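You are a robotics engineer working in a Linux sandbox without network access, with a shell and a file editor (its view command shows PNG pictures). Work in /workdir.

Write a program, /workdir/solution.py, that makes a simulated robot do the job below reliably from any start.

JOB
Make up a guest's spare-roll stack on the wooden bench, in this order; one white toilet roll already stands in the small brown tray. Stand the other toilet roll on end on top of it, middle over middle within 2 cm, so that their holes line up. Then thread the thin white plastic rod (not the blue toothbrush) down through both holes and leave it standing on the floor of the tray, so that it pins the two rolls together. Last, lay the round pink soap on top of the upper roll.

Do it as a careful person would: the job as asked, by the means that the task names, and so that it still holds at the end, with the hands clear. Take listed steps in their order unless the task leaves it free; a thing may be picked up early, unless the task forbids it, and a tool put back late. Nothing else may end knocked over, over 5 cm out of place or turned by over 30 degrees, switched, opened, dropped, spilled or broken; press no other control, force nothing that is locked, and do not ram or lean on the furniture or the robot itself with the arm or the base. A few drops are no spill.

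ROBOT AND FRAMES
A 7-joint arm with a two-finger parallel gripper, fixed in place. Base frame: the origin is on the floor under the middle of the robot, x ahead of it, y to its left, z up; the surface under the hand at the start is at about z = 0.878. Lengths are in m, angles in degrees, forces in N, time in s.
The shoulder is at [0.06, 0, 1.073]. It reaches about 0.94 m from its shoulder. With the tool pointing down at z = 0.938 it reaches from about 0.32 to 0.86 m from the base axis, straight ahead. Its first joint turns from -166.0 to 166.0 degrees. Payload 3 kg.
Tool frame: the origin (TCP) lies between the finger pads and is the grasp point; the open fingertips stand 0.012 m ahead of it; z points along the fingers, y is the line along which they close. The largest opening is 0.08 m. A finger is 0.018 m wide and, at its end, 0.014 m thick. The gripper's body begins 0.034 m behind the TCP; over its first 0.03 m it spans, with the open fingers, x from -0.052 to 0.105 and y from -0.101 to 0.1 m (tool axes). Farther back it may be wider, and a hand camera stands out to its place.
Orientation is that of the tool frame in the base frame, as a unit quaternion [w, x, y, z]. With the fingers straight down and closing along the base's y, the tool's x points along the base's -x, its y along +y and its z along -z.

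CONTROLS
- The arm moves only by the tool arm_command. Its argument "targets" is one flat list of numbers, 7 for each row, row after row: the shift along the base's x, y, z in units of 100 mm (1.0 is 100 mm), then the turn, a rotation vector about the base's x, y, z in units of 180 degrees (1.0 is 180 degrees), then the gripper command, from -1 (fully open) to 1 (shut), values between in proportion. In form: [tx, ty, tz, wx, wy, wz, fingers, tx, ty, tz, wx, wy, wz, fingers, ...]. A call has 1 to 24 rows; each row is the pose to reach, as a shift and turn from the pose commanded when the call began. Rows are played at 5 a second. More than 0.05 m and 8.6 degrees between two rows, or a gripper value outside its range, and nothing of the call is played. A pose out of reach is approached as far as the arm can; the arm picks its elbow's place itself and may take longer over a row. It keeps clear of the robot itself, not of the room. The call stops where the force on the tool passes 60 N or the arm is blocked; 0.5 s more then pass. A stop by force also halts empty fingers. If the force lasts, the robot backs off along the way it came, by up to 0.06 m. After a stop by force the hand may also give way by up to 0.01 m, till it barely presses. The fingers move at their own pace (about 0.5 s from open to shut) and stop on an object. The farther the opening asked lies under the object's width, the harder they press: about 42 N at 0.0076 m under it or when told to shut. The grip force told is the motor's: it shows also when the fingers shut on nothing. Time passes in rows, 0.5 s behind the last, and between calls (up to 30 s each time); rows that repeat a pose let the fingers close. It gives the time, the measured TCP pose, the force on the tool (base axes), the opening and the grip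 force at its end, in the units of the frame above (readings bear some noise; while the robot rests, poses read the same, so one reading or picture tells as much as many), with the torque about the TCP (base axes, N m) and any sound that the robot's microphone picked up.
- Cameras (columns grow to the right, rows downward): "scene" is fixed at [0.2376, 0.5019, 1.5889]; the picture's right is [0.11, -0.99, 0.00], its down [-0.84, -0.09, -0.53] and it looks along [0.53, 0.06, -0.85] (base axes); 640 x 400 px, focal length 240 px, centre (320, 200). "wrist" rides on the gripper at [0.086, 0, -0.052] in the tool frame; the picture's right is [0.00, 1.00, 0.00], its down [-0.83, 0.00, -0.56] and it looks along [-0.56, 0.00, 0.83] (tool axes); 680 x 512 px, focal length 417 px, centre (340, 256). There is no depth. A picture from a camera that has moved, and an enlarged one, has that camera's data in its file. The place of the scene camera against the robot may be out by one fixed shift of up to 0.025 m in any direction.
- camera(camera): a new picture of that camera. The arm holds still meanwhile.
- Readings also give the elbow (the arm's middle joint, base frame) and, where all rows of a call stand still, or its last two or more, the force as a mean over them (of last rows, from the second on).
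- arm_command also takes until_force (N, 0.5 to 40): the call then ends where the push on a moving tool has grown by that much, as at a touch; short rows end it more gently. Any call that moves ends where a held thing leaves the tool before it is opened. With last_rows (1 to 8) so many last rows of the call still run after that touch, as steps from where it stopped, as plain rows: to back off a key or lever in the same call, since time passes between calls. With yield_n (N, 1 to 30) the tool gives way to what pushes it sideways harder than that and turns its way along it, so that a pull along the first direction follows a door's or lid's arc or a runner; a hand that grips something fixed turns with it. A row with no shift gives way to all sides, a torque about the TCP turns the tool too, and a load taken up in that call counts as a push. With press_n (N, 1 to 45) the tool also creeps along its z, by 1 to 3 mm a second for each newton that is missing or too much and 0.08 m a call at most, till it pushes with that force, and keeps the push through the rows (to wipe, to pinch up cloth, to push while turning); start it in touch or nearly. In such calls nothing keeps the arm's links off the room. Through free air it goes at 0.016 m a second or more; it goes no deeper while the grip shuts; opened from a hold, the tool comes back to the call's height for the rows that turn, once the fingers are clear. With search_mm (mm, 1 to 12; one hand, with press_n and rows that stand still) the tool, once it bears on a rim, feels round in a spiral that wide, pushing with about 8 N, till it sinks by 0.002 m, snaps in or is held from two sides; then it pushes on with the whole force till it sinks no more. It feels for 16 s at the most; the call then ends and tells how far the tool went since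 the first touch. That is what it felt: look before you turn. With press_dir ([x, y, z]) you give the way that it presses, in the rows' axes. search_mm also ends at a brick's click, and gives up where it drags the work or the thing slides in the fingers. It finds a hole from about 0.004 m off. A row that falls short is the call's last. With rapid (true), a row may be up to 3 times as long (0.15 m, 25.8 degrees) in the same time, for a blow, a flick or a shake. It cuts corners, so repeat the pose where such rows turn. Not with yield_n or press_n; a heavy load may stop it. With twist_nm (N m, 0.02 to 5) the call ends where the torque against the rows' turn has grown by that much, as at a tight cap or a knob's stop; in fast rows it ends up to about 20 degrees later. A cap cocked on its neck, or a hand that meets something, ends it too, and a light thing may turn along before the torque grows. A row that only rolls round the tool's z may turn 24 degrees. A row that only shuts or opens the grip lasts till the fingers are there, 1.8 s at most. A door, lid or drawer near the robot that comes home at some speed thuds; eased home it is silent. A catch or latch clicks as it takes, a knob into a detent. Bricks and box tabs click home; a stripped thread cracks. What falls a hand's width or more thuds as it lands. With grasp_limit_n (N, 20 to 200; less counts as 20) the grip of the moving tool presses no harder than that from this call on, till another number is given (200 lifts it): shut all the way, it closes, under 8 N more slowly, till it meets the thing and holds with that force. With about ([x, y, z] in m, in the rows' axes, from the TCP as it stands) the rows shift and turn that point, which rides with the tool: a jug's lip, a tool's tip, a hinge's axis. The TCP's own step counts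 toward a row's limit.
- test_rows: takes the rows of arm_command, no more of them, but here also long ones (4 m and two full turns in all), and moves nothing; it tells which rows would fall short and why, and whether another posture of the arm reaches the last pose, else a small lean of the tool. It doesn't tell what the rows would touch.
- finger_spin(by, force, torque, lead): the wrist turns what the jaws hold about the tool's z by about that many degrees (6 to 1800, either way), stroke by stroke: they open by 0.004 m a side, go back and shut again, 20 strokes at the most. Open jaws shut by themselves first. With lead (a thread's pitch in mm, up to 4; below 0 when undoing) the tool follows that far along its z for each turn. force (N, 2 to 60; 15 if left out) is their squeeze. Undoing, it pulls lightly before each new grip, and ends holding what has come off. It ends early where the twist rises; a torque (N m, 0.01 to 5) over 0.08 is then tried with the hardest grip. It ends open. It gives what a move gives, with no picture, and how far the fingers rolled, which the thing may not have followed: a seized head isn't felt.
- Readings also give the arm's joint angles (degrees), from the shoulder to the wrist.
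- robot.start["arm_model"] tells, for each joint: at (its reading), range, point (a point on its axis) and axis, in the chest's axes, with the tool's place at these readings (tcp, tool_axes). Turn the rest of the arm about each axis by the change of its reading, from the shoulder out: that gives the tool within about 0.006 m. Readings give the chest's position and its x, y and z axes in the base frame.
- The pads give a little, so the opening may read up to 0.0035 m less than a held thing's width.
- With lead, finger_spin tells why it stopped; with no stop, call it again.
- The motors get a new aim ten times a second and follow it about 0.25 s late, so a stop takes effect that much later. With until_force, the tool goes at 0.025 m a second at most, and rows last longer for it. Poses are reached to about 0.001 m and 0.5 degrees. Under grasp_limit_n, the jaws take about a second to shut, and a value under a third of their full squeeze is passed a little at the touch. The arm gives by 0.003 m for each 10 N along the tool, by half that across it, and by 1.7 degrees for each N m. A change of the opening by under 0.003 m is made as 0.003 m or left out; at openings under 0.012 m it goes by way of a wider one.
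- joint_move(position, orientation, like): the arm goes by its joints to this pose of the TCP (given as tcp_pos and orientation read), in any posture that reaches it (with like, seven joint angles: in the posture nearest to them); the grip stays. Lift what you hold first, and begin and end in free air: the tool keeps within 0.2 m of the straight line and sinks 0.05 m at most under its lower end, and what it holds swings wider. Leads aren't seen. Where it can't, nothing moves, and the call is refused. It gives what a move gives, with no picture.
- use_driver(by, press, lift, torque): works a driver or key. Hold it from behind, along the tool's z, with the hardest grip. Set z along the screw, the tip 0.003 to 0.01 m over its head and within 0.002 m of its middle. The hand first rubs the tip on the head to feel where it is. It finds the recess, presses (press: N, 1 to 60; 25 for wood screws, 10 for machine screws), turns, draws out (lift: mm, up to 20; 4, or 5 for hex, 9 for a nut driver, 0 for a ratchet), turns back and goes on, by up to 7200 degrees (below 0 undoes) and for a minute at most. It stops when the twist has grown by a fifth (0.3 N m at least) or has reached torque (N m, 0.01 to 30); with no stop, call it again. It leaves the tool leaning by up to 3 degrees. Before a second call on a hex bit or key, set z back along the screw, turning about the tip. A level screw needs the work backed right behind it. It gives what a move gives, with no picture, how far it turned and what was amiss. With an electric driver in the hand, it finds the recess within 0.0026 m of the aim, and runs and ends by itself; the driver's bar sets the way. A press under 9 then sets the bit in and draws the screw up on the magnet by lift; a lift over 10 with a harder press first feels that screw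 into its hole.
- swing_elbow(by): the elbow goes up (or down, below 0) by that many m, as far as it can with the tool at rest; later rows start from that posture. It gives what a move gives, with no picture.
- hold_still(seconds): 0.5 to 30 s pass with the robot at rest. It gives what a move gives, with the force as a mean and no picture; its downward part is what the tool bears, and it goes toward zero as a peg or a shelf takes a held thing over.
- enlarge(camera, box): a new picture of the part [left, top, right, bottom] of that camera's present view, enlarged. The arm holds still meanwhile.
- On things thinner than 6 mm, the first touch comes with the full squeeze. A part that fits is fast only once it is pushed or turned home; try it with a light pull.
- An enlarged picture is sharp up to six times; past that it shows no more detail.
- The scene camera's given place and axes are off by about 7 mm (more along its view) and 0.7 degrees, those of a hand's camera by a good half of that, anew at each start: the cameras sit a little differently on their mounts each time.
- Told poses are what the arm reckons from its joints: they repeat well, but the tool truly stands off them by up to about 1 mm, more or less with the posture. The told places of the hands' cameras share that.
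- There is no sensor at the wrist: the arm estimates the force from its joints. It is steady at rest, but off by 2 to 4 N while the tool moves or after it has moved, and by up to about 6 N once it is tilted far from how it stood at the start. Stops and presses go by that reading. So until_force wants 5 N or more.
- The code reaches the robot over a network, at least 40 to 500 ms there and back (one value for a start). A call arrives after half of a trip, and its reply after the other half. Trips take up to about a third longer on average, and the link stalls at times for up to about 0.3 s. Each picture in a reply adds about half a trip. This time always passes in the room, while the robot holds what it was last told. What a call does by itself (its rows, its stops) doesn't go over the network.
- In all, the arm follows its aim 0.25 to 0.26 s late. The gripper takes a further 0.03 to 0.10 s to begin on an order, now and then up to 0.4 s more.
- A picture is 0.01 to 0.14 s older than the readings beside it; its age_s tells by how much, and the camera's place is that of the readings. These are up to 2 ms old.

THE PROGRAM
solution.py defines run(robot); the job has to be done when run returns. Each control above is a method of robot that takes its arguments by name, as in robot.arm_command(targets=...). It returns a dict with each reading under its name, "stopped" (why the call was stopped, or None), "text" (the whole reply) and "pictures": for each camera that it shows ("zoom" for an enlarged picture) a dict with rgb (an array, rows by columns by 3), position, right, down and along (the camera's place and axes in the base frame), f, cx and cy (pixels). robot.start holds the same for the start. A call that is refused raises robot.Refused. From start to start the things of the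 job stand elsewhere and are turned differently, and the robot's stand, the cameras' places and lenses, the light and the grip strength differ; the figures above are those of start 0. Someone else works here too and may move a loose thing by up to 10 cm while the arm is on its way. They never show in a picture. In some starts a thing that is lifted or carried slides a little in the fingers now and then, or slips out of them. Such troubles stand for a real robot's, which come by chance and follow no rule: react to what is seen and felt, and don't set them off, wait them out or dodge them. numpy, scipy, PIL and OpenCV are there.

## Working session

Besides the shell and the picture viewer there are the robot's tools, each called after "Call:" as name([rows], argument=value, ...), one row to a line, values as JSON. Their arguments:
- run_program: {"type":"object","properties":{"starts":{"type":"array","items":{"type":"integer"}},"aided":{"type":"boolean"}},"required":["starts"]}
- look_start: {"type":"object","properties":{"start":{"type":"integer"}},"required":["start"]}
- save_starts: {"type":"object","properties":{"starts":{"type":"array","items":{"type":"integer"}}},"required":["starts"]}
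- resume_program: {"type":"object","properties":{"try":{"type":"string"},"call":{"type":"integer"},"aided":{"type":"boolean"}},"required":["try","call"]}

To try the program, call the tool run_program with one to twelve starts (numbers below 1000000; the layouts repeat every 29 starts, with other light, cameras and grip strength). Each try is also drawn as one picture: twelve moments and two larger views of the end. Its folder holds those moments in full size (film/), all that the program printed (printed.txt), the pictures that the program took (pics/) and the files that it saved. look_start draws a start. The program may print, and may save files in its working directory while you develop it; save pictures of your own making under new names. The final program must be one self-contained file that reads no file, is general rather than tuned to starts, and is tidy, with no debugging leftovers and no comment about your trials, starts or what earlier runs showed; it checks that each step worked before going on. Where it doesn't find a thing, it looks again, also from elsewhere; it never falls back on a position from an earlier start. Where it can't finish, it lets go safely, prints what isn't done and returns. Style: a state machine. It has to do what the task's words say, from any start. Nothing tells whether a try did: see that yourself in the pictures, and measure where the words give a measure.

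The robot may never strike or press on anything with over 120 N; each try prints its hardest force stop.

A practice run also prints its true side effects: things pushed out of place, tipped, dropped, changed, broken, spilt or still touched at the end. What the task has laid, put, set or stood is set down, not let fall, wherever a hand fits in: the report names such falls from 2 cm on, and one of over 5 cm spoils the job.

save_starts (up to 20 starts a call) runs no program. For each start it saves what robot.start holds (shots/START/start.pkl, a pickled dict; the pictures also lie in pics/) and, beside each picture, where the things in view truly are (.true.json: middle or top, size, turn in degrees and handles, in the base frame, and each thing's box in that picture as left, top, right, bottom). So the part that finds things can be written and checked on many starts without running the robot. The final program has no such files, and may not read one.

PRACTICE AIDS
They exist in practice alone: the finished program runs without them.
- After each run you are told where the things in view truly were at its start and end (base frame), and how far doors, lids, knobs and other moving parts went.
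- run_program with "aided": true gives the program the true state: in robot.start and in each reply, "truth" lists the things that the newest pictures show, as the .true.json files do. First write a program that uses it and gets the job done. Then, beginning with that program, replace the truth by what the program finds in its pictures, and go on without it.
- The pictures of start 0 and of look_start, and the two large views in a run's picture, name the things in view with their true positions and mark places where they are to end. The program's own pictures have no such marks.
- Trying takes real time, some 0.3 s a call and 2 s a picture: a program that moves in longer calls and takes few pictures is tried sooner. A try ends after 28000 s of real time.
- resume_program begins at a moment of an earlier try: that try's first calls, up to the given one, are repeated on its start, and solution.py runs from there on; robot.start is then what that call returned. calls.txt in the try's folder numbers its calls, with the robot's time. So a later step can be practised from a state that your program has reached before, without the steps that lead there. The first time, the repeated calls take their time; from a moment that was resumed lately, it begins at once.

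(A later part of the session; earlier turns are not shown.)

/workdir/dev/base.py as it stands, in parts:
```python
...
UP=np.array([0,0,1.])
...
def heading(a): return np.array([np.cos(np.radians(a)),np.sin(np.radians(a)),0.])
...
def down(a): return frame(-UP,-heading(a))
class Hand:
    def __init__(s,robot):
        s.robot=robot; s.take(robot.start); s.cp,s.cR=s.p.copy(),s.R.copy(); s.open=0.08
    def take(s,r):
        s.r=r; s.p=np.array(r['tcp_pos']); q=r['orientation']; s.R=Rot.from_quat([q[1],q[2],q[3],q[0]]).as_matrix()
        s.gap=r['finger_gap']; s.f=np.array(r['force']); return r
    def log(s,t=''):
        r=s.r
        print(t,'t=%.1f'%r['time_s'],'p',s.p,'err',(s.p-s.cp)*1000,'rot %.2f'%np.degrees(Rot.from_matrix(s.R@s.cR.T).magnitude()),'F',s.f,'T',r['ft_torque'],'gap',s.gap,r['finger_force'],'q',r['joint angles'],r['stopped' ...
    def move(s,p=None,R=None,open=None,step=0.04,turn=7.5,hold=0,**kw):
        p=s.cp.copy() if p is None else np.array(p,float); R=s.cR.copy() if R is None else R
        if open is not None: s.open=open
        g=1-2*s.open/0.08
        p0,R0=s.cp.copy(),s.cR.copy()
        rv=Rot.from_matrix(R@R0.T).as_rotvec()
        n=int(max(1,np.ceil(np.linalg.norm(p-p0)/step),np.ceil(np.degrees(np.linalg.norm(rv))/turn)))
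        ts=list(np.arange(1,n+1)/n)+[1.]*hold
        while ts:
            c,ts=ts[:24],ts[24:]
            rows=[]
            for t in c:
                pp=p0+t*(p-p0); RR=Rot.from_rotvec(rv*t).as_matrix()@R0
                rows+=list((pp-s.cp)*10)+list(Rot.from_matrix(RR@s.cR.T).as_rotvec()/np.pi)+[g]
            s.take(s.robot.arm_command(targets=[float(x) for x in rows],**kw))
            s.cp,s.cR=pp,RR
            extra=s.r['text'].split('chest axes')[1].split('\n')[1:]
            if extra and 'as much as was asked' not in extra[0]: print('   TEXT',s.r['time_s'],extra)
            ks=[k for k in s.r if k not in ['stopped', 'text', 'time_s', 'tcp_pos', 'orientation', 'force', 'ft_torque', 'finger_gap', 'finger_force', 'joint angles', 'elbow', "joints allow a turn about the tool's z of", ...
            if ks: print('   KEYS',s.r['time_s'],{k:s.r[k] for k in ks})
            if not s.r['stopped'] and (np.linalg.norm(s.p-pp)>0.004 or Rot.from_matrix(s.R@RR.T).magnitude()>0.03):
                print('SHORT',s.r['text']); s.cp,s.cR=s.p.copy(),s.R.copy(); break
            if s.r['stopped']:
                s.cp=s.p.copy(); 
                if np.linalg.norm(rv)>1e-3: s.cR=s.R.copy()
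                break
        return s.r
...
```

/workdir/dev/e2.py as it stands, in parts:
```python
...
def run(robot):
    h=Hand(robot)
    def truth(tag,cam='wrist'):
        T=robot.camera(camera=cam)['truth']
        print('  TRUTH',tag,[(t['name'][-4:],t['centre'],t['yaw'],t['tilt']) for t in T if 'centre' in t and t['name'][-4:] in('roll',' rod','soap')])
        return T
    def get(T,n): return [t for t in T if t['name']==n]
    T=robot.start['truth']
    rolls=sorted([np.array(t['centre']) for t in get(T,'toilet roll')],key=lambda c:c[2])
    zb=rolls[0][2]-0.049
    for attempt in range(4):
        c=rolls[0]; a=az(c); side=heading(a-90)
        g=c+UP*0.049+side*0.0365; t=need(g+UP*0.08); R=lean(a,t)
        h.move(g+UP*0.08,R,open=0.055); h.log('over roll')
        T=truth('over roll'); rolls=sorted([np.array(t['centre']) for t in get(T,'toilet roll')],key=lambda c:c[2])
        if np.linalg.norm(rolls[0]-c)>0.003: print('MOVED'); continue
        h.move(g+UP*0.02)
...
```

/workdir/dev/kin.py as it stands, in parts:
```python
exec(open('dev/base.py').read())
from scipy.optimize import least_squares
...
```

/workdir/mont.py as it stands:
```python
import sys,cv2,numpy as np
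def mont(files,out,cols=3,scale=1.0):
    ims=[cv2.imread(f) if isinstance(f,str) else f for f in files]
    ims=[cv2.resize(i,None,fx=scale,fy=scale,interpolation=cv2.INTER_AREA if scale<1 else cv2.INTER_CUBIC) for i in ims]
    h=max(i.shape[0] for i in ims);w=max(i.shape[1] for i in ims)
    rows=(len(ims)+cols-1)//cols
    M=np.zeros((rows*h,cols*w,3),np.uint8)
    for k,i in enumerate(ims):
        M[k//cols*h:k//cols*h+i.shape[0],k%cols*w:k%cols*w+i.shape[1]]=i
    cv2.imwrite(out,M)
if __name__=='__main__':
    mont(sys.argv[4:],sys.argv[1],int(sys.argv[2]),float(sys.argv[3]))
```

```bash
cd /workdir; cat > show.sh <<'E'
grep -v "KEYS.*mean force\|TEXT.*mean force" $1/printed.txt | sed -e 's/: the force on the tool changed.*//' -e 's/ T \[[^]]*\]//' -e "s/('roll', /(R/g; s/(' rod', /(rod/g; s/('soap', /(soap/g; s/, / /g; s/ None$//; s/ err \[[^]]*\] rot [0-9.]*//" | cut -c1-${2:-260}
E
bash show.sh runs/005_start11 | sed -n '13,62p' | sed 's/(R[^)]*) (R[^)]*)//'
```

```text
  TRUTH set [ (rod[0.494 0.453 0.882] -135.0 90) (soap[0.506 0.608 0.885] -108.0 0)]
  TRUTH released [ (rod[0.494 0.453 0.882] -135.0 90) (soap[0.506 0.608 0.885] -108.0 0)]
over rod t=23.2 p [0.4937 0.4528 1.1367] F [-0.4  0.8  1.5] gap 0.0355 0.1 q [43.9 12.1 2.6 93.1 -0.8 74.8 91.8]
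  TRUTH over rod [ (rod[0.494 0.453 0.882] -135.0 90) (soap[0.506 0.608 0.885] -108.0 0)]
   KEYS 27.6 {'stopped in row 7': "the force on the tool changed by as much as was asked; the commanded pose now lies on the row's line as far along as the tool got"}
touch t=27.6 p [0.4937 0.4531 0.8883] F [-0.1  1.2  1.1] gap 0.0355 0.1 q [45.9 26.8 0.4 109.9 -0.6 43.4 91.6] stopped in row 7
grip t=30.5 p [0.4939 0.453  0.8897] F [ 0.6  0.3 -0.7] gap 0.0089 26.9 q [46.0 26.6 0.3 109.9 -0.6 43.5 91.6]
  TRUTH lift [ (rod[0.494 0.453 0.911] -135.0 90) (soap[0.506 0.608 0.885] -108.0 0)]
lift t=31.9 p [0.4938 0.4526 0.9196] F [-0.4 -0.3 -3.8] gap 0.0089 26.7 q [45.9 23.7 0.4 109.5 -0.6 46.8 91.6]
  TRUTH lift [ (rod[0.494 0.453 1.118] -135.0 90) (soap[0.506 0.608 0.885] -108.0 0)]
lift t=33.9 p [0.4938 0.4528 1.1267] F [-0.1  0.  -1.5] gap 0.0089 27.3 q [45.3 12.2 1.1 94.4 -0.5 73.4 91.4]
   KEYS 37.7 {'out of reach approached as far as the arm can': 'row 9 (row 9: joint 7 at its end (1 is at the shoulder); short by 0.01 m and 8.0 degrees)'}
SHORT time_s: 37.7
tcp_pos: [0.4421 0.5064 1.127]
orientation: [-0.002 0.787 0.617 0.001]
force: [-0.1 0.5 -0.3]
ft_torque: [-0.02 0.12 0.09]
finger_gap: 0.0089
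finger_force: 26.7
joint angles: [102.8 86.3 -120.6 86.6 88.0 120.7 118.5]
elbow: [0.06 0.3209 1.135]
out of reach approached as far as the arm can: row 9 (row 9: joint 7 at its end (1 is at the shoulder); short by 0.01 m and 8.0 degrees)
joints allow a turn about the tool's z of: [0.0 -330.0]
chest position: [-0.0002 -0.0 1.0731]
chest axes: [[1.0 0.0 0.0] [0.0 1.0 0.0] [0.0 0.0 1.0]]
   KEYS 39.2 {'out of reach approached as far as the arm can': 'row 1 (row 1: joint 7 at its end (1 is at the shoulder); short by 0.037 m and 0.0 degrees)'}
SHORT time_s: 39.2
tcp_pos: [0.4383 0.5081 1.1266]
orientation: [-0.002 0.787 0.617 0.001]
force: [0.2 0.0 -1.1]
ft_torque: [-0.07 0.16 0.16]
finger_gap: 0.0089
finger_force: 26.7
joint angles: [102.3 88.0 -122.3 86.8 89.9 122.3 118.7]
elbow: [0.0612 0.3219 1.1281]
out of reach approached as far as the arm can: row 1 (row 1: joint 7 at its end (1 is at the shoulder); short by 0.037 m and 0.0 degrees)
joints allow a turn about the tool's z of: [0.0 -320.0]
chest position: [-0.0002 -0.0 1.0731]
chest axes: [[1.0 0.0 0.0] [0.0 1.0 0.0] [0.0 0.0 1.0]]
   KEYS 40.0 {'out of reach approached as far as the arm can': 'row 1 (row 1: joint 7 at its end (1 is at the shoulder); short by 0.003 m and 0.0 degrees)'}
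SHORT time_s: 40.0
tcp_pos: [0.4383 0.5082 1.1266]
orientation: [-0.002 0.787 0.617 0.001]
force: [0.2 0.2 -1.3]
ft_torque: [-0.08 0.18 0.14]
finger_gap: 0.0089
finger_force: 27.0
joint angles: [102.3 88.0 -122.3 86.8 89.9 122.3 118.7]
elbow: [0.0612 0.3219 1.1281]
out of reach approached as far as the arm can: row 1 (row 1: joint 7 at its end (1 is at the shoulder); short by 0.003 m and 0.0 degrees)
```

View /workdir/runs/005_start11/film.png

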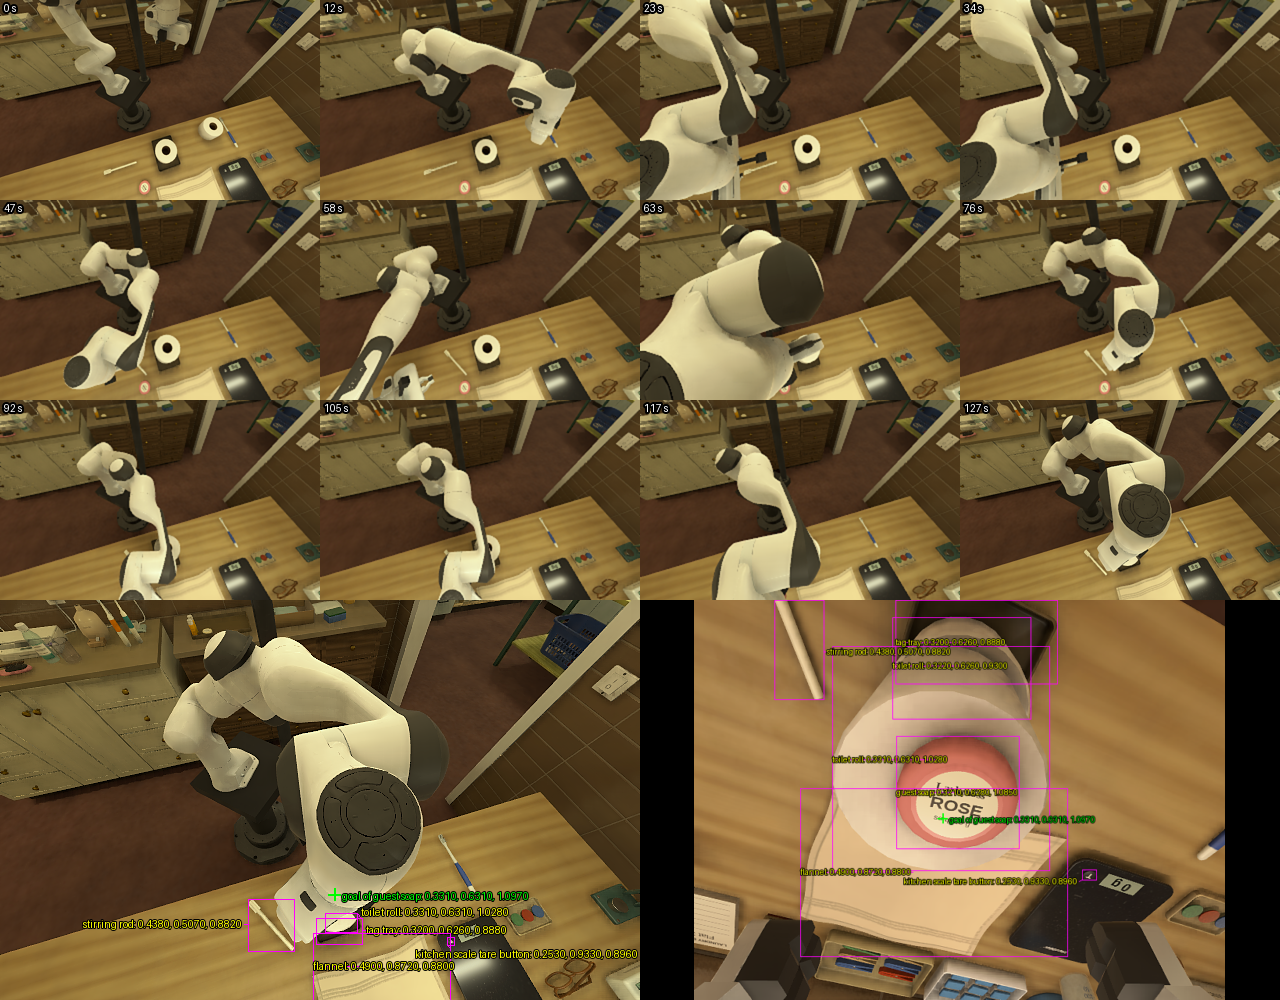

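```bash
cd /workdir; python3 - <<'E'
s=open('dev/base.py').read()
s=s.replace("class Hand:","""_log=[]
def print(*a):
    open('log.txt','a').write(' '.join(str(x) for x in a)+'\\n')
def split(p,R):
    z=R[:,2]; ax=np.cross(-UP,z); n=np.linalg.norm(ax); sw=ax/max(n,1e-9)*np.arctan2(n,-z[2])
    x=Rot.from_rotvec(-sw).as_matrix()@R[:,0]; yaw=np.degrees(np.arctan2(-x[1],-x[0])); mid=np.degrees(np.arctan2(p[1],p[0]-.06))+45
    return np.r_[sw,mid+(yaw-mid+180)%360-180]
def join(o): return Rot.from_rotvec(o[:3]).as_matrix()@down(o[3])
class Hand:""")
s=s.replace("np.ceil(np.degrees(np.linalg.norm(rv))/turn)))","np.ceil((np.degrees(np.linalg.norm((o1-o0)[:3]))+abs(o1[3]-o0[3]))/turn)))")
s=s.replace("        n=int(max(1,","        o0,o1=split(p0,R0),split(p,R)\n        n=int(max(1,")
s=s.replace("RR=Rot.from_rotvec(rv*t).as_matrix()@R0","RR=join(o0+t*(o1-o0))")
s=s.replace("print('SHORT',s.r['text']); s.cp,s.cR=s.p.copy(),s.R.copy(); break","print('SHORT',s.r['text']); raise RuntimeError('short')")
open('dev/base.py','w').write(s)
s=open('dev/e2.py').read()
s=s.replace("""    T=robot.start['truth']
""","""    h.move(S+heading(60)*0.42+UP*0.2,down(60)); T=truth('start')
""")
open('dev/e2.py','w').write(s)
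E
sed -i 's/printed.txt/log.txt/' show.sh; sed -i '1s/.*/_p=print; exec(open("dev\/base.py").read()); print=_p/' dev/kin.py
cat dev/base.py dev/e2.py > solution.py; ls runs/005_start0/pics/*wrist.png | wc -l;  python3 mont.py v/a.png 5 0.55 $(ls runs/005_start0/pics/*wrist.png | tail -n +2)
```

```text
32
```

View /workdir/v/a.png

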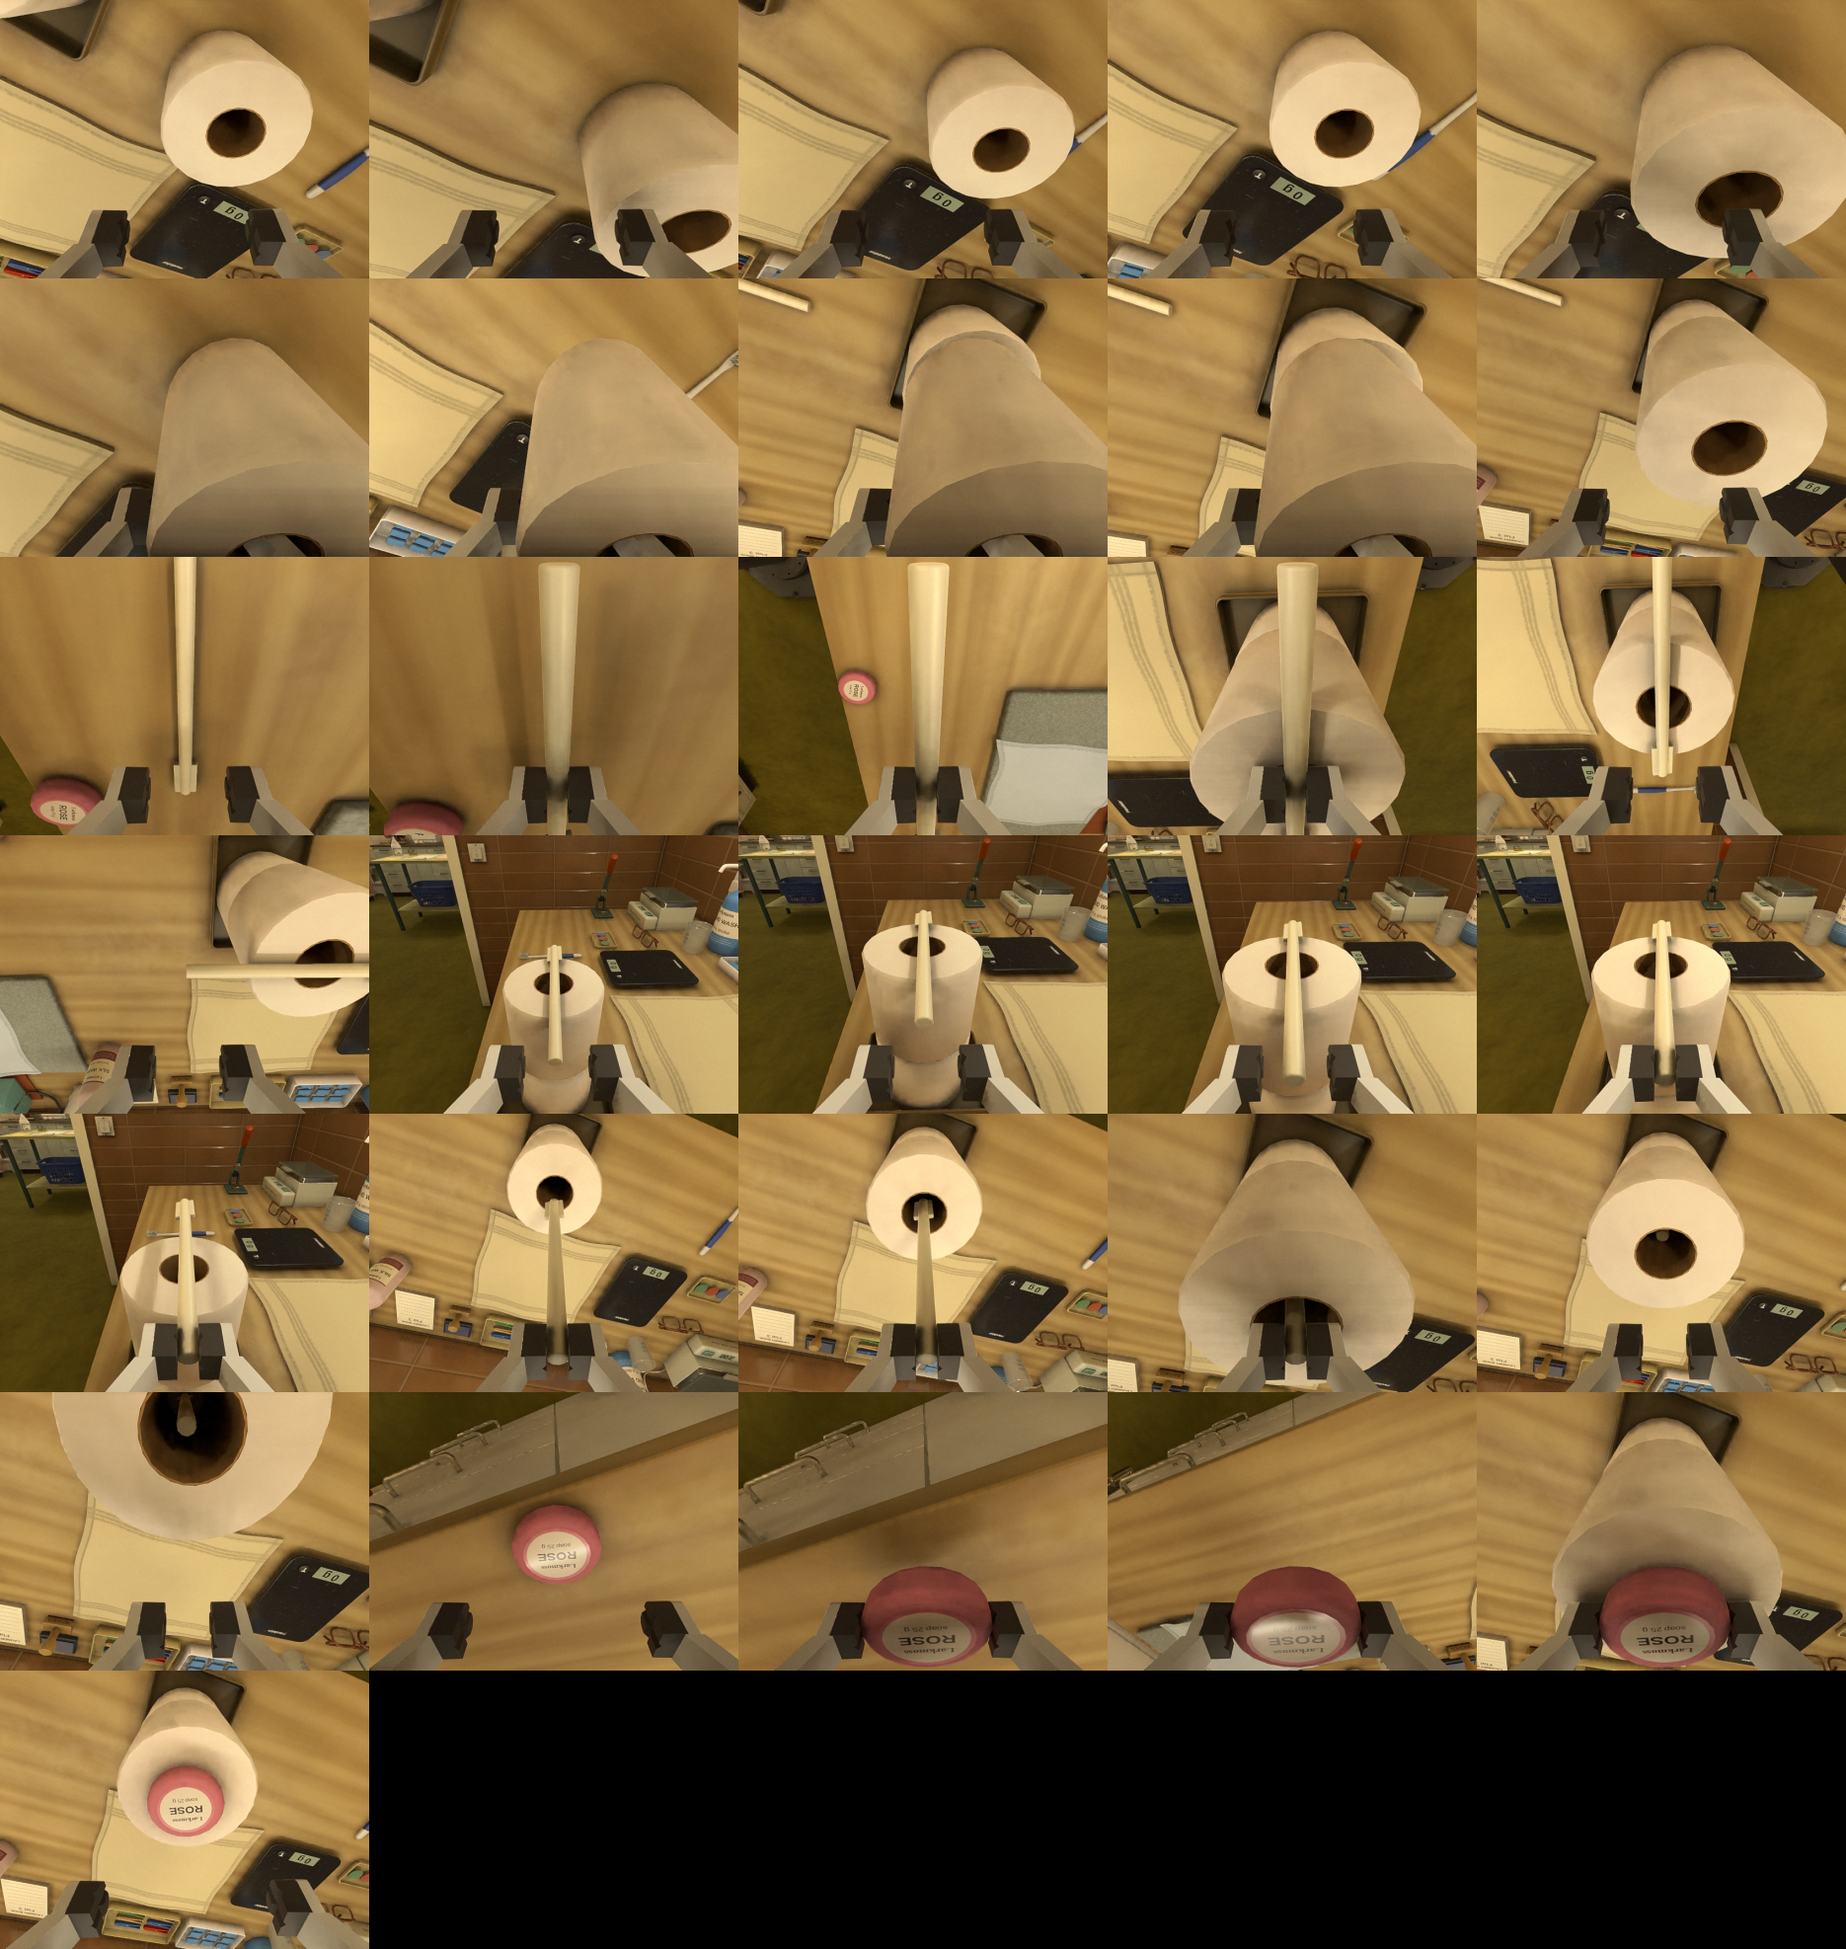

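Call:
run_program(starts=[1,2,3,4,5,6,7,8,9,11], aided=true)

```text
start 1: the program crashed; ended at 1 s after 1 calls; force stops 0; side effects: none; picture: runs/006_start1/film.png
truly, at the start (base frame, m): toilet roll middle [0.189, 0.738, 0.931], turned -160.0 degrees; toilet roll middle [0.33, 0.553, 0.935], turned -141.0 degrees; stirring rod middle [0.485, 0.363, 0.887], turned -141.0 degrees; guest soap middle [0.61, 0.295, 0.89], turned 42.0 degrees
truly, at the end (base frame, m): toilet roll middle [0.189, 0.738, 0.931], turned -160.0 degrees; toilet roll middle [0.33, 0.553, 0.935], turned -141.0 degrees; stirring rod middle [0.485, 0.363, 0.887], turned -141.0 degrees; guest soap middle [0.61, 0.295, 0.89], turned 42.0 degrees
Traceback (most recent call last):
  File "solution.py", line 77, in run
    h.move(S+heading(60)*0.42+UP*0.2,down(60)); T=truth('start')
    ~~~~~~^^^^^^^^^^^^^^^^^^^^^^^^^^^^^^^^^^^^
  File "solution.py", line 50, in move
    print('SHORT',s.r['text']); raise RuntimeError('short')
                                ^^^^^^^^^^^^^^^^^^^^^^^^^^^
RuntimeError: short

start 2: the program crashed; ended at 61 s after 46 calls; force stops 1, the hardest at 76 N; side effects: none; picture: runs/006_start2/film.png
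truly, at the start (base frame, m): toilet roll middle [0.162, 0.68, 0.922], turned -35.0 degrees; toilet roll middle [0.319, 0.518, 0.926], turned -135.0 degrees; stirring rod middle [0.491, 0.343, 0.878], turned -135.0 degrees; tag tray top [0.319, 0.518, 0.877], turned -135.0 degrees; guest soap middle [0.344, 0.371, 0.881], turned -175.0 degrees; tag tray middle [0.319, 0.518, 0.884], turned -135.0 degrees
truly, at the end (base frame, m): toilet roll middle [0.167, 0.677, 0.922], turned -32.0 degrees; toilet roll middle [0.319, 0.518, 0.926], turned -135.0 degrees; stirring rod middle [0.48, 0.359, 0.878], turned -119.0 degrees; tag tray top [0.319, 0.518, 0.877], turned -135.0 degrees; guest soap middle [0.344, 0.371, 0.881], turned -175.0 degrees; tag tray middle [0.319, 0.518, 0.884], turned -135.0 degrees; silk wash bottle middle [0.772, 0.564, 0.957], turned -39.0 degrees; pressing board middle [0.923, 0.299, 0.88], turned -45.0 degrees; silk wash bottle cap middle [0.772, 0.564, 1.034], turned -39.0 degrees; handkerchief middle [0.941, 0.284, 0.887], its own corners [[0.726, 0.29, 0.887], [0.92, 0.086, 0.89], [1.135, 0.276, 0.887], [0.942, 0.48, 0.887]], 100% lying open
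truly, parts that move: kitchen scale tare button slides from 0 (shut) to 2 (open) mm: -0 at the start, -0 to -0 on the way, -0 at the end
Traceback (most recent call last):
  File "solution.py", line 125, in run
    h.move(open=0,hold=2); h.log('grip'); truth('grip')
    ~~~~~~^^^^^^^^^^^^^^^
  File "solution.py", line 50, in move
    print('SHORT',s.r['text']); raise RuntimeError('short')
                                ^^^^^^^^^^^^^^^^^^^^^^^^^^^
RuntimeError: short

start 3: the program crashed; ended at 91 s after 54 calls; force stops 0; side effects: stir rod is still touched; picture: runs/006_start3/film.png
truly, at the start (base frame, m): toilet roll middle [0.184, 0.8, 0.932], turned 33.0 degrees; toilet roll middle [0.311, 0.566, 0.936], turned -137.0 degrees; stirring rod middle [0.477, 0.385, 0.888], turned -137.0 degrees; tag tray top [0.311, 0.566, 0.887], turned -137.0 degrees; guest soap middle [0.397, 0.338, 0.891], turned 63.0 degrees
truly, at the end (base frame, m): toilet roll middle [0.311, 0.567, 1.034], turned 17.0 degrees; toilet roll middle [0.311, 0.566, 0.936], turned -137.0 degrees; stirring rod middle [0.344, 0.577, 1.168], turned 113.0 degrees; guest soap middle [0.397, 0.338, 0.891], turned 63.0 degrees; tag tray middle [0.311, 0.566, 0.894], turned -137.0 degrees; flannel middle [0.491, 0.804, 0.886], its own corners [[0.268, 0.813, 0.886], [0.475, 0.591, 0.886], [0.701, 0.794, 0.886], [0.495, 1.015, 0.886]], 100% lying open
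truly, parts that move: kitchen scale tare button slides from 0 (shut) to 2 (open) mm: -0 at the start, -0 to -0 on the way, -0 at the end
Traceback (most recent call last):
  File "solution.py", line 131, in run
    R=Rot.from_rotvec(rv*k).as_matrix()@R0; h.move(tip0+k*(tip-tip0)-R[:,2]*L,R); h.log('turn')
                                            ~~~~~~^^^^^^^^^^^^^^^^^^^^^^^^^^^^^^
  File "solution.py", line 50, in move
    print('SHORT',s.r['text']); raise RuntimeError('short')
                                ^^^^^^^^^^^^^^^^^^^^^^^^^^^
RuntimeError: short

start 4: the program crashed; ended at 73 s after 53 calls; force stops 0; side effects: stir rod is still touched; picture: runs/006_start4/film.png
truly, at the start (base frame, m): toilet roll middle [0.274, 0.729, 0.937], turned -52.0 degrees; toilet roll middle [0.398, 0.525, 0.941], turned -140.0 degrees; stirring rod middle [0.557, 0.338, 0.893], turned -140.0 degrees; tag tray top [0.398, 0.525, 0.892], turned -140.0 degrees; guest soap middle [0.551, 0.241, 0.896], turned 141.0 degrees
truly, at the end (base frame, m): toilet roll middle [0.395, 0.527, 1.039], turned -70.0 degrees; toilet roll middle [0.398, 0.525, 0.941], turned -140.0 degrees; stirring rod middle [0.435, 0.531, 1.169], turned 99.0 degrees; tag tray top [0.398, 0.525, 0.892], turned -140.0 degrees; guest soap middle [0.551, 0.241, 0.896], turned 141.0 degrees; tag tray middle [0.398, 0.525, 0.899], turned -140.0 degrees; silk wash bottle cap middle [0.854, 0.537, 1.049], turned -44.0 degrees; flannel middle [0.588, 0.756, 0.891], its own corners [[0.365, 0.774, 0.891], [0.563, 0.544, 0.891], [0.798, 0.737, 0.891], [0.601, 0.967, 0.891]], 100% lying open; silk wash bottle middle [0.854, 0.537, 0.972], turned -44.0 degrees
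truly, parts that move: kitchen scale tare button slides from 0 (shut) to 2 (open) mm: -0 at the start, -0 to -0 on the way, -0 at the end; top mending drawer slides from 0 (shut) to 578 (open) mm: 0 at the start, 0 to 0 on the way, 0 at the end
Traceback (most recent call last):
  File "solution.py", line 131, in run
    R=Rot.from_rotvec(rv*k).as_matrix()@R0; h.move(tip0+k*(tip-tip0)-R[:,2]*L,R); h.log('turn')
                                            ~~~~~~^^^^^^^^^^^^^^^^^^^^^^^^^^^^^^
  File "solution.py", line 50, in move
    print('SHORT',s.r['text']); raise RuntimeError('short')
                                ^^^^^^^^^^^^^^^^^^^^^^^^^^^
RuntimeError: short

start 5: the program crashed; ended at 77 s after 58 calls; force stops 0; side effects: stir rod is still touched; picture: runs/006_start5/film.png
truly, at the start (base frame, m): toilet roll middle [0.317, 0.673, 0.932], turned 30.0 degrees; toilet roll middle [0.416, 0.525, 0.936], turned -141.0 degrees; stirring rod middle [0.569, 0.333, 0.888], turned -141.0 degrees; guest soap middle [0.647, 0.435, 0.89], turned 131.0 degrees
truly, at the end (base frame, m): toilet roll middle [0.416, 0.525, 1.034], turned 17.0 degrees; toilet roll middle [0.416, 0.525, 0.936], turned -141.0 degrees; stirring rod middle [0.452, 0.528, 1.164], turned 83.0 degrees; guest soap middle [0.647, 0.435, 0.89], turned 131.0 degrees; tag tray middle [0.416, 0.525, 0.894], turned -141.0 degrees; silk wash bottle cap middle [0.871, 0.523, 1.044], turned -45.0 degrees; flannel middle [0.612, 0.75, 0.885], its own corners [[0.39, 0.774, 0.886], [0.581, 0.539, 0.886], [0.822, 0.725, 0.886], [0.631, 0.96, 0.886]], 100% lying open; silk wash bottle middle [0.871, 0.523, 0.967], turned -45.0 degrees
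truly, parts that move: kitchen scale tare button slides from 0 (shut) to 2 (open) mm: -0 at the start, -0 to -0 on the way, -0 at the end; top mending drawer slides from 0 (shut) to 578 (open) mm: 0 at the start, 0 to 0 on the way, 0 at the end; right detergent cupboard door turns from 0 (shut) to 95 (open) degrees: 0 at the start, 0 to 0 on the way, 0 at the end
Traceback (most recent call last):
  File "solution.py", line 131, in run
    R=Rot.from_rotvec(rv*k).as_matrix()@R0; h.move(tip0+k*(tip-tip0)-R[:,2]*L,R); h.log('turn')
                                            ~~~~~~^^^^^^^^^^^^^^^^^^^^^^^^^^^^^^
  File "solution.py", line 50, in move
    print('SHORT',s.r['text']); raise RuntimeError('short')
                                ^^^^^^^^^^^^^^^^^^^^^^^^^^^
RuntimeError: short

start 6: the program crashed; ended at 71 s after 52 calls; force stops 0; side effects: stir rod is still touched; picture: runs/006_start6/film.png
truly, at the start (base frame, m): toilet roll middle [0.142, 0.714, 0.929], turned -79.0 degrees; toilet roll middle [0.321, 0.573, 0.933], turned -132.0 degrees; stirring rod middle [0.504, 0.41, 0.885], turned -132.0 degrees; tag tray top [0.321, 0.573, 0.884], turned -132.0 degrees; guest soap middle [0.566, 0.478, 0.887], turned -10.0 degrees
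truly, at the end (base frame, m): toilet roll middle [0.321, 0.574, 1.031], turned -97.0 degrees; toilet roll middle [0.321, 0.573, 0.933], turned -132.0 degrees; stirring rod middle [0.356, 0.583, 1.161], turned 99.0 degrees; guest soap middle [0.566, 0.478, 0.887], turned -10.0 degrees; tag tray middle [0.321, 0.573, 0.891], turned -132.0 degrees; flannel middle [0.475, 0.828, 0.883], its own corners [[0.252, 0.814, 0.883], [0.481, 0.615, 0.883], [0.686, 0.84, 0.883], [0.458, 1.039, 0.883]], 100% lying open
truly, parts that move: kitchen scale tare button slides from 0 (shut) to 2 (open) mm: -0 at the start, -0 to -0 on the way, -0 at the end; top mending drawer slides from 0 (shut) to 578 (open) mm: 0 at the start, 0 to 0 on the way, 0 at the end
Traceback (most recent call last):
  File "solution.py", line 131, in run
    R=Rot.from_rotvec(rv*k).as_matrix()@R0; h.move(tip0+k*(tip-tip0)-R[:,2]*L,R); h.log('turn')
                                            ~~~~~~^^^^^^^^^^^^^^^^^^^^^^^^^^^^^^
  File "solution.py", line 50, in move
    print('SHORT',s.r['text']); raise RuntimeError('short')
                                ^^^^^^^^^^^^^^^^^^^^^^^^^^^
RuntimeError: short

start 7: the program ran to its end; ended at 112 s after 83 calls; force stops 0; side effects: none; picture: runs/006_start7/film.png
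truly, at the start (base frame, m): toilet roll middle [0.092, 0.77, 0.928], turned 136.0 degrees; toilet roll middle [0.288, 0.546, 0.932], turned -137.0 degrees; stirring rod middle [0.454, 0.366, 0.884], turned -137.0 degrees; tag tray top [0.288, 0.546, 0.883], turned -137.0 degrees; guest soap middle [0.491, 0.237, 0.886], turned 146.0 degrees; tag tray middle [0.288, 0.546, 0.89], turned -137.0 degrees
truly, at the end (base frame, m): toilet roll middle [0.29, 0.547, 1.03], turned 114.0 degrees; toilet roll middle [0.288, 0.546, 0.932], turned -137.0 degrees; guest soap middle [0.289, 0.546, 1.086], turned -176.0 degrees; tag tray middle [0.288, 0.546, 0.89], turned -137.0 degrees; flannel middle [0.468, 0.785, 0.882], its own corners [[0.245, 0.793, 0.882], [0.452, 0.572, 0.882], [0.679, 0.775, 0.882], [0.472, 0.996, 0.882]], 100% lying open; kitchen scale tare button middle [0.233, 0.856, 0.898], slid to -0.0 (shut 0.0, open 0.002)
truly, parts that move: kitchen scale tare button slides from 0 (shut) to 2 (open) mm: -0 at the start, -0 to -0 on the way, -0 at the end; top mending drawer slides from 0 (shut) to 578 (open) mm: 0 at the start, 0 to 0 on the way, 0 at the end

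start 8: the program ran to its end; ended at 130 s after 82 calls; force stops 0; side effects: none; picture: runs/006_start8/film.png
truly, at the start (base frame, m): toilet roll middle [0.177, 0.649, 0.928], turned 59.0 degrees; toilet roll middle [0.387, 0.506, 0.932], turned -139.0 degrees; stirring rod middle [0.546, 0.32, 0.884], turned -139.0 degrees; guest soap middle [0.662, 0.375, 0.887], turned -28.0 degrees
truly, at the end (base frame, m): toilet roll middle [0.389, 0.506, 1.03], turned 35.0 degrees; toilet roll middle [0.387, 0.506, 0.932], turned -139.0 degrees; guest soap middle [0.387, 0.506, 1.087], turned 3.0 degrees; tag tray middle [0.387, 0.506, 0.89], turned -139.0 degrees; flannel middle [0.575, 0.738, 0.882], its own corners [[0.352, 0.755, 0.882], [0.551, 0.526, 0.882], [0.785, 0.721, 0.882], [0.586, 0.949, 0.882]], 100% lying open; kitchen scale tare button middle [0.343, 0.817, 0.898], slid to -0.0 (shut 0.0, open 0.002)
truly, parts that move: kitchen scale tare button slides from 0 (shut) to 2 (open) mm: -0 at the start, -0 to -0 on the way, -0 at the end; top mending drawer slides from 0 (shut) to 578 (open) mm: 0 at the start, 0 to 0 on the way, 0 at the end; right detergent cupboard door turns from 0 (shut) to 95 (open) degrees: 0 at the start, 0 to 0 on the way, 0 at the end

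start 9: the program crashed; ended at 77 s after 52 calls; force stops 0; side effects: stir rod is still touched; picture: runs/006_start9/film.png
truly, at the start (base frame, m): toilet roll middle [0.219, 0.728, 0.938], turned 41.0 degrees; toilet roll middle [0.356, 0.529, 0.942], turned -136.0 degrees; stirring rod middle [0.526, 0.353, 0.894], turned -136.0 degrees; tag tray top [0.356, 0.529, 0.893], turned -136.0 degrees; guest soap middle [0.519, 0.484, 0.897], turned -123.0 degrees; tag tray middle [0.356, 0.529, 0.9], turned -136.0 degrees
truly, at the end (base frame, m): toilet roll middle [0.355, 0.53, 1.04], turned 23.0 degrees; toilet roll middle [0.355, 0.529, 0.942], turned -136.0 degrees; stirring rod middle [0.39, 0.538, 1.177], turned 113.0 degrees; tag tray top [0.355, 0.529, 0.893], turned -136.0 degrees; guest soap middle [0.519, 0.484, 0.897], turned -123.0 degrees; tag tray middle [0.355, 0.529, 0.9], turned -136.0 degrees; flannel middle [0.529, 0.772, 0.892], its own corners [[0.306, 0.775, 0.892], [0.518, 0.559, 0.892], [0.74, 0.768, 0.892], [0.527, 0.983, 0.892]], 100% lying open
truly, parts that move: kitchen scale tare button slides from 0 (shut) to 2 (open) mm: -0 at the start, -0 to -0 on the way, -0 at the end
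Traceback (most recent call last):
  File "solution.py", line 131, in run
    R=Rot.from_rotvec(rv*k).as_matrix()@R0; h.move(tip0+k*(tip-tip0)-R[:,2]*L,R); h.log('turn')
                                            ~~~~~~^^^^^^^^^^^^^^^^^^^^^^^^^^^^^^
  File "solution.py", line 50, in move
    print('SHORT',s.r['text']); raise RuntimeError('short')
                                ^^^^^^^^^^^^^^^^^^^^^^^^^^^
RuntimeError: short

start 11: the program crashed; ended at 71 s after 53 calls; force stops 0; side effects: stir rod is still touched; picture: runs/006_start11/film.png
truly, at the start (base frame, m): toilet roll middle [0.094, 0.796, 0.926], turned -144.0 degrees; toilet roll middle [0.321, 0.626, 0.93], turned -135.0 degrees; stirring rod middle [0.494, 0.453, 0.882], turned -135.0 degrees; tag tray top [0.321, 0.626, 0.881], turned -135.0 degrees; guest soap middle [0.506, 0.608, 0.885], turned -108.0 degrees
truly, at the end (base frame, m): toilet roll middle [0.321, 0.627, 1.028], turned -167.0 degrees; toilet roll middle [0.32, 0.626, 0.93], turned -135.0 degrees; stirring rod middle [0.357, 0.629, 1.153], turned 95.0 degrees; guest soap middle [0.506, 0.608, 0.885], turned -108.0 degrees; tag tray middle [0.321, 0.626, 0.888], turned -135.0 degrees; flannel middle [0.49, 0.872, 0.88], its own corners [[0.267, 0.871, 0.88], [0.483, 0.658, 0.88], [0.701, 0.871, 0.88], [0.485, 1.083, 0.88]], 100% lying open
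truly, parts that move: kitchen scale tare button slides from 0 (shut) to 2 (open) mm: -0 at the start, -0 to -0 on the way, -0 at the end
Traceback (most recent call last):
  File "solution.py", line 131, in run
    R=Rot.from_rotvec(rv*k).as_matrix()@R0; h.move(tip0+k*(tip-tip0)-R[:,2]*L,R); h.log('turn')
                                            ~~~~~~^^^^^^^^^^^^^^^^^^^^^^^^^^^^^^
  File "solution.py", line 50, in move
    print('SHORT',s.r['text']); raise RuntimeError('short')
                                ^^^^^^^^^^^^^^^^^^^^^^^^^^^
RuntimeError: short
```

```bash
cd /workdir; cp runs/005_start0/printed.txt runs/005_start0/log.txt; bash show.sh runs/005_start0 130 | head -11; echo ---- 1; bash show.sh runs/006_start1 200| grep -v chest | cut -c1-200; echo ---- 2; bash show.sh runs/006_start2 150 | head -24; echo; for s in 3 4 5 6 7 8 9 11; do echo $s $(grep -c MOVED runs/006_start$s/log.txt) $(grep -c LOST runs/006_start$s/log.txt); done
```

```text
over roll t=3.0 p [0.2695 0.6456 1.0559] F [-0.7 -1.   1.7] gap 0.055 0.1 q [54.3 25.5 21.8 87.5 -9.9 69.1 2.7]
  TRUTH over roll [(R[0.235 0.654 0.927] -70.0 0) (R[0.337 0.495 0.93] -138.0 0) (rod[0.501 0.313 0.882] -138.0 90) (soap[0.49 0.1
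  TRUTH near roll [(R[0.204 0.692 0.927] -66.0 0) (R[0.337 0.495 0.93] -138.0 0) (rod[0.501 0.313 0.882] -138.0 90) (soap[0.49 0.1
MOVED
over roll t=5.0 p [0.2403 0.6839 1.0564] F [-0.7 -0.9  1.1] gap 0.055 0.0 q [58.5 31.7 22.5 78.2 -12.2 72.5 3.7]
  TRUTH over roll [(R[0.187 0.71 0.927] -66.0 0) (R[0.337 0.495 0.93] -138.0 0) (rod[0.501 0.313 0.882] -138.0 90) (soap[0.49 0.17
MOVED
over roll t=5.9 p [0.2229 0.7037 1.0563] F [-1.1 -0.1  0.6] gap 0.055 0.1 q [61.1 35.1 22.7 72.8 -13.3 74.5 4.0]
  TRUTH over roll [(R[0.187 0.71 0.927] -66.0 0) (R[0.337 0.495 0.93] -138.0 0) (rod[0.501 0.313 0.882] -138.0 90) (soap[0.49 0.17
  TRUTH near roll [(R[0.187 0.71 0.927] -66.0 0) (R[0.337 0.495 0.93] -138.0 0) (rod[0.501 0.313 0.882] -138.0 90) (soap[0.49 0.17
in roll t=9.2 p [0.2232 0.7038 0.9574] F [ 0.  -0.7  0.6] gap 0.055 0.1 q [60.8 39.3 21.6 80.8 -15.1 62.7 5.2]
---- 1
   KEYS 1.3 {'out of reach approached as far as the arm can': "row 3 (row 3: the arm would meet the robot's body; short by 0.038 m and 7.0 degrees)"}
SHORT time_s: 1.3
tcp_pos: [0.0051 0.395 1.2751]
orientation: [0.0 -0.114 0.993 0.001]
force: [0.5 0.3 -0.9]
ft_torque: [-0.06 -0.04 0.0]
finger_gap: 0.0799
finger_force: 0.0
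joint angles: [75.5 -28.8 16.3 116.0 7.8 91.7 76.9]
elbow: [0.0171 -0.0749 1.388]
out of reach approached as far as the arm can: row 3 (row 3: the arm would meet the robot's body; short by 0.038 m and 7.0 degrees)
joints allow a turn about the tool's z of: [50.0 0.0]
---- 2
  TRUTH start [(R[0.162 0.68 0.922] -35.0 0) (R[0.319 0.518 0.926] -135.0 0) (rod[0.491 0.343 0.878] -135.0 90) (soap[0.344 0.371 0.881] -175.0 0)]
over roll t=5.7 p [0.1986 0.6743 1.052 ] F [ 0.6 -0.3 -0.5] gap 0.055 0.0 q [79.2 25.9 -0.9 85.4 0.2 68.5 -3.0]
  TRUTH over roll [(R[0.162 0.68 0.922] -35.0 0) (R[0.319 0.518 0.926] -135.0 0) (rod[0.491 0.343 0.878] -135.0 90) (soap[0.344 0.371 0.881] -175.0 0)
  TRUTH near roll [(R[0.162 0.68 0.922] -35.0 0) (R[0.319 0.518 0.926] -135.0 0) (rod[0.491 0.343 0.878] -135.0 90) (soap[0.344 0.371 0.881] -175.0 0)
in roll t=10.1 p [0.1982 0.6745 0.9533] F [1.  0.7 1.7] gap 0.055 0.0 q [78.4 31.0 0.1 92.2 -0.3 56.7 -2.6]
grip t=13.1 p [0.1978 0.6745 0.9528] F [ 0.6 -1.4 -0.1] gap 0.0329 15.4 q [78.4 31.0 0.1 92.3 -0.3 56.6 -2.6]
lift t=14.3 p [0.1973 0.6746 0.9731] F [ 1.8 -0.7  0. ] gap 0.0328 15.9 q [78.2 29.8 0.4 91.1 -0.3 59.1 -2.6]
  TRUTH lift [(R[0.163 0.681 0.943] -35.0 1) (R[0.319 0.518 0.926] -135.0 0) (rod[0.491 0.343 0.878] -135.0 90) (soap[0.344 0.371 0.881] -175.0 0)]
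   TEXT 16.3 ['heard: thud' 'stopped in row 6: the held thing left the tool; the commanded pose is now the measured one']
   KEYS 16.3 {'heard': 'thud' 'stopped in row 6': 'the held thing left the tool; the commanded pose is now the measured one'}
lift t=16.3 p [0.1976 0.6743 1.0776] F [ 0.5 -0.8 -0.5] gap 0.0237 0.0 q [79.5 25.3 -1.4 82.6 0.7 72.2 -3.3] stopped in row 6: the held thing left the
  TRUTH lift [(R[0.167 0.677 0.922] -32.0 0) (R[0.319 0.518 0.926] -135.0 0) (rod[0.491 0.343 0.878] -135.0 90) (soap[0.344 0.371 0.881] -175.0 0)]
over t=19.1 p [0.3516 0.5014 1.0746] F [0.5 0.2 0.2] gap 0.0 0.1 q [67.7 5.3 -8.2 111.5 1.1 63.1 -4.4]
  TRUTH over [(R[0.167 0.677 0.922] -32.0 0) (R[0.319 0.518 0.926] -135.0 0) (rod[0.491 0.343 0.878] -135.0 90) (soap[0.344 0.371 0.881] -175.0 0)]
set t=21.3 p [0.3512 0.5017 1.0548] F [ 1.7 -2.7  0.9] gap 0.0 0.1 q [67.5 6.3 -8.0 113.1 1.2 60.5 -4.4]
  TRUTH set [(R[0.167 0.677 0.922] -32.0 0) (R[0.319 0.518 0.926] -135.0 0) (rod[0.491 0.343 0.878] -135.0 90) (soap[0.344 0.371 0.881] -175.0 0)]
  TRUTH released [(R[0.167 0.677 0.922] -32.0 0) (R[0.319 0.518 0.926] -135.0 0) (rod[0.491 0.343 0.878] -135.0 90) (soap[0.344 0.371 0.881] -175.0 0)
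over rod t=28.2 p [0.491  0.3425 1.1332] F [-0.1  1.4 -0.5] gap 0.0341 0.0 q [53.4 -1.8 -14.8 111.4 -0.3 70.2 83.9]
  TRUTH over rod [(R[0.167 0.677 0.922] -32.0 0) (R[0.319 0.518 0.926] -135.0 0) (rod[0.491 0.343 0.878] -135.0 90) (soap[0.344 0.371 0.881] -175.0 0)
   KEYS 32.8 {'stopped in row 7': "the force on the tool changed by as much as was asked; the commanded pose now lies on the row's line as far along a
touch t=32.8 p [0.4908 0.343  0.8848] F [ 1.1 -0.8  0. ] gap 0.0341 0.0 q [56.7 17.4 -18.0 127.0 9.1 36.7 77.3] stopped in row 7
grip t=36.4 p [0.4908 0.343  0.8858] F [ 2.2 -0.7 -1. ] gap 0.0085 34.5 q [56.7 17.2 -18.0 127.1 9.1 36.8 77.3]
  TRUTH lift [(R[0.167 0.677 0.922] -32.0 0) (R[0.319 0.518 0.926] -135.0 0) (rod[0.491 0.343 0.908] -135.0 90) (soap[0.344 0.371 0.881] -175.0 0)]
lift t=37.8 p [0.4908 0.3427 0.9165] F [ 0.1 -0.4 -0.9] gap 0.0085 34.5 q [57.2 13.6 -18.8 126.7 6.9 40.5 78.8]

3 0 0
4 0 0
5 2 0
6 0 0
7 0 0
8 0 0
9 0 0
11 0 0
```

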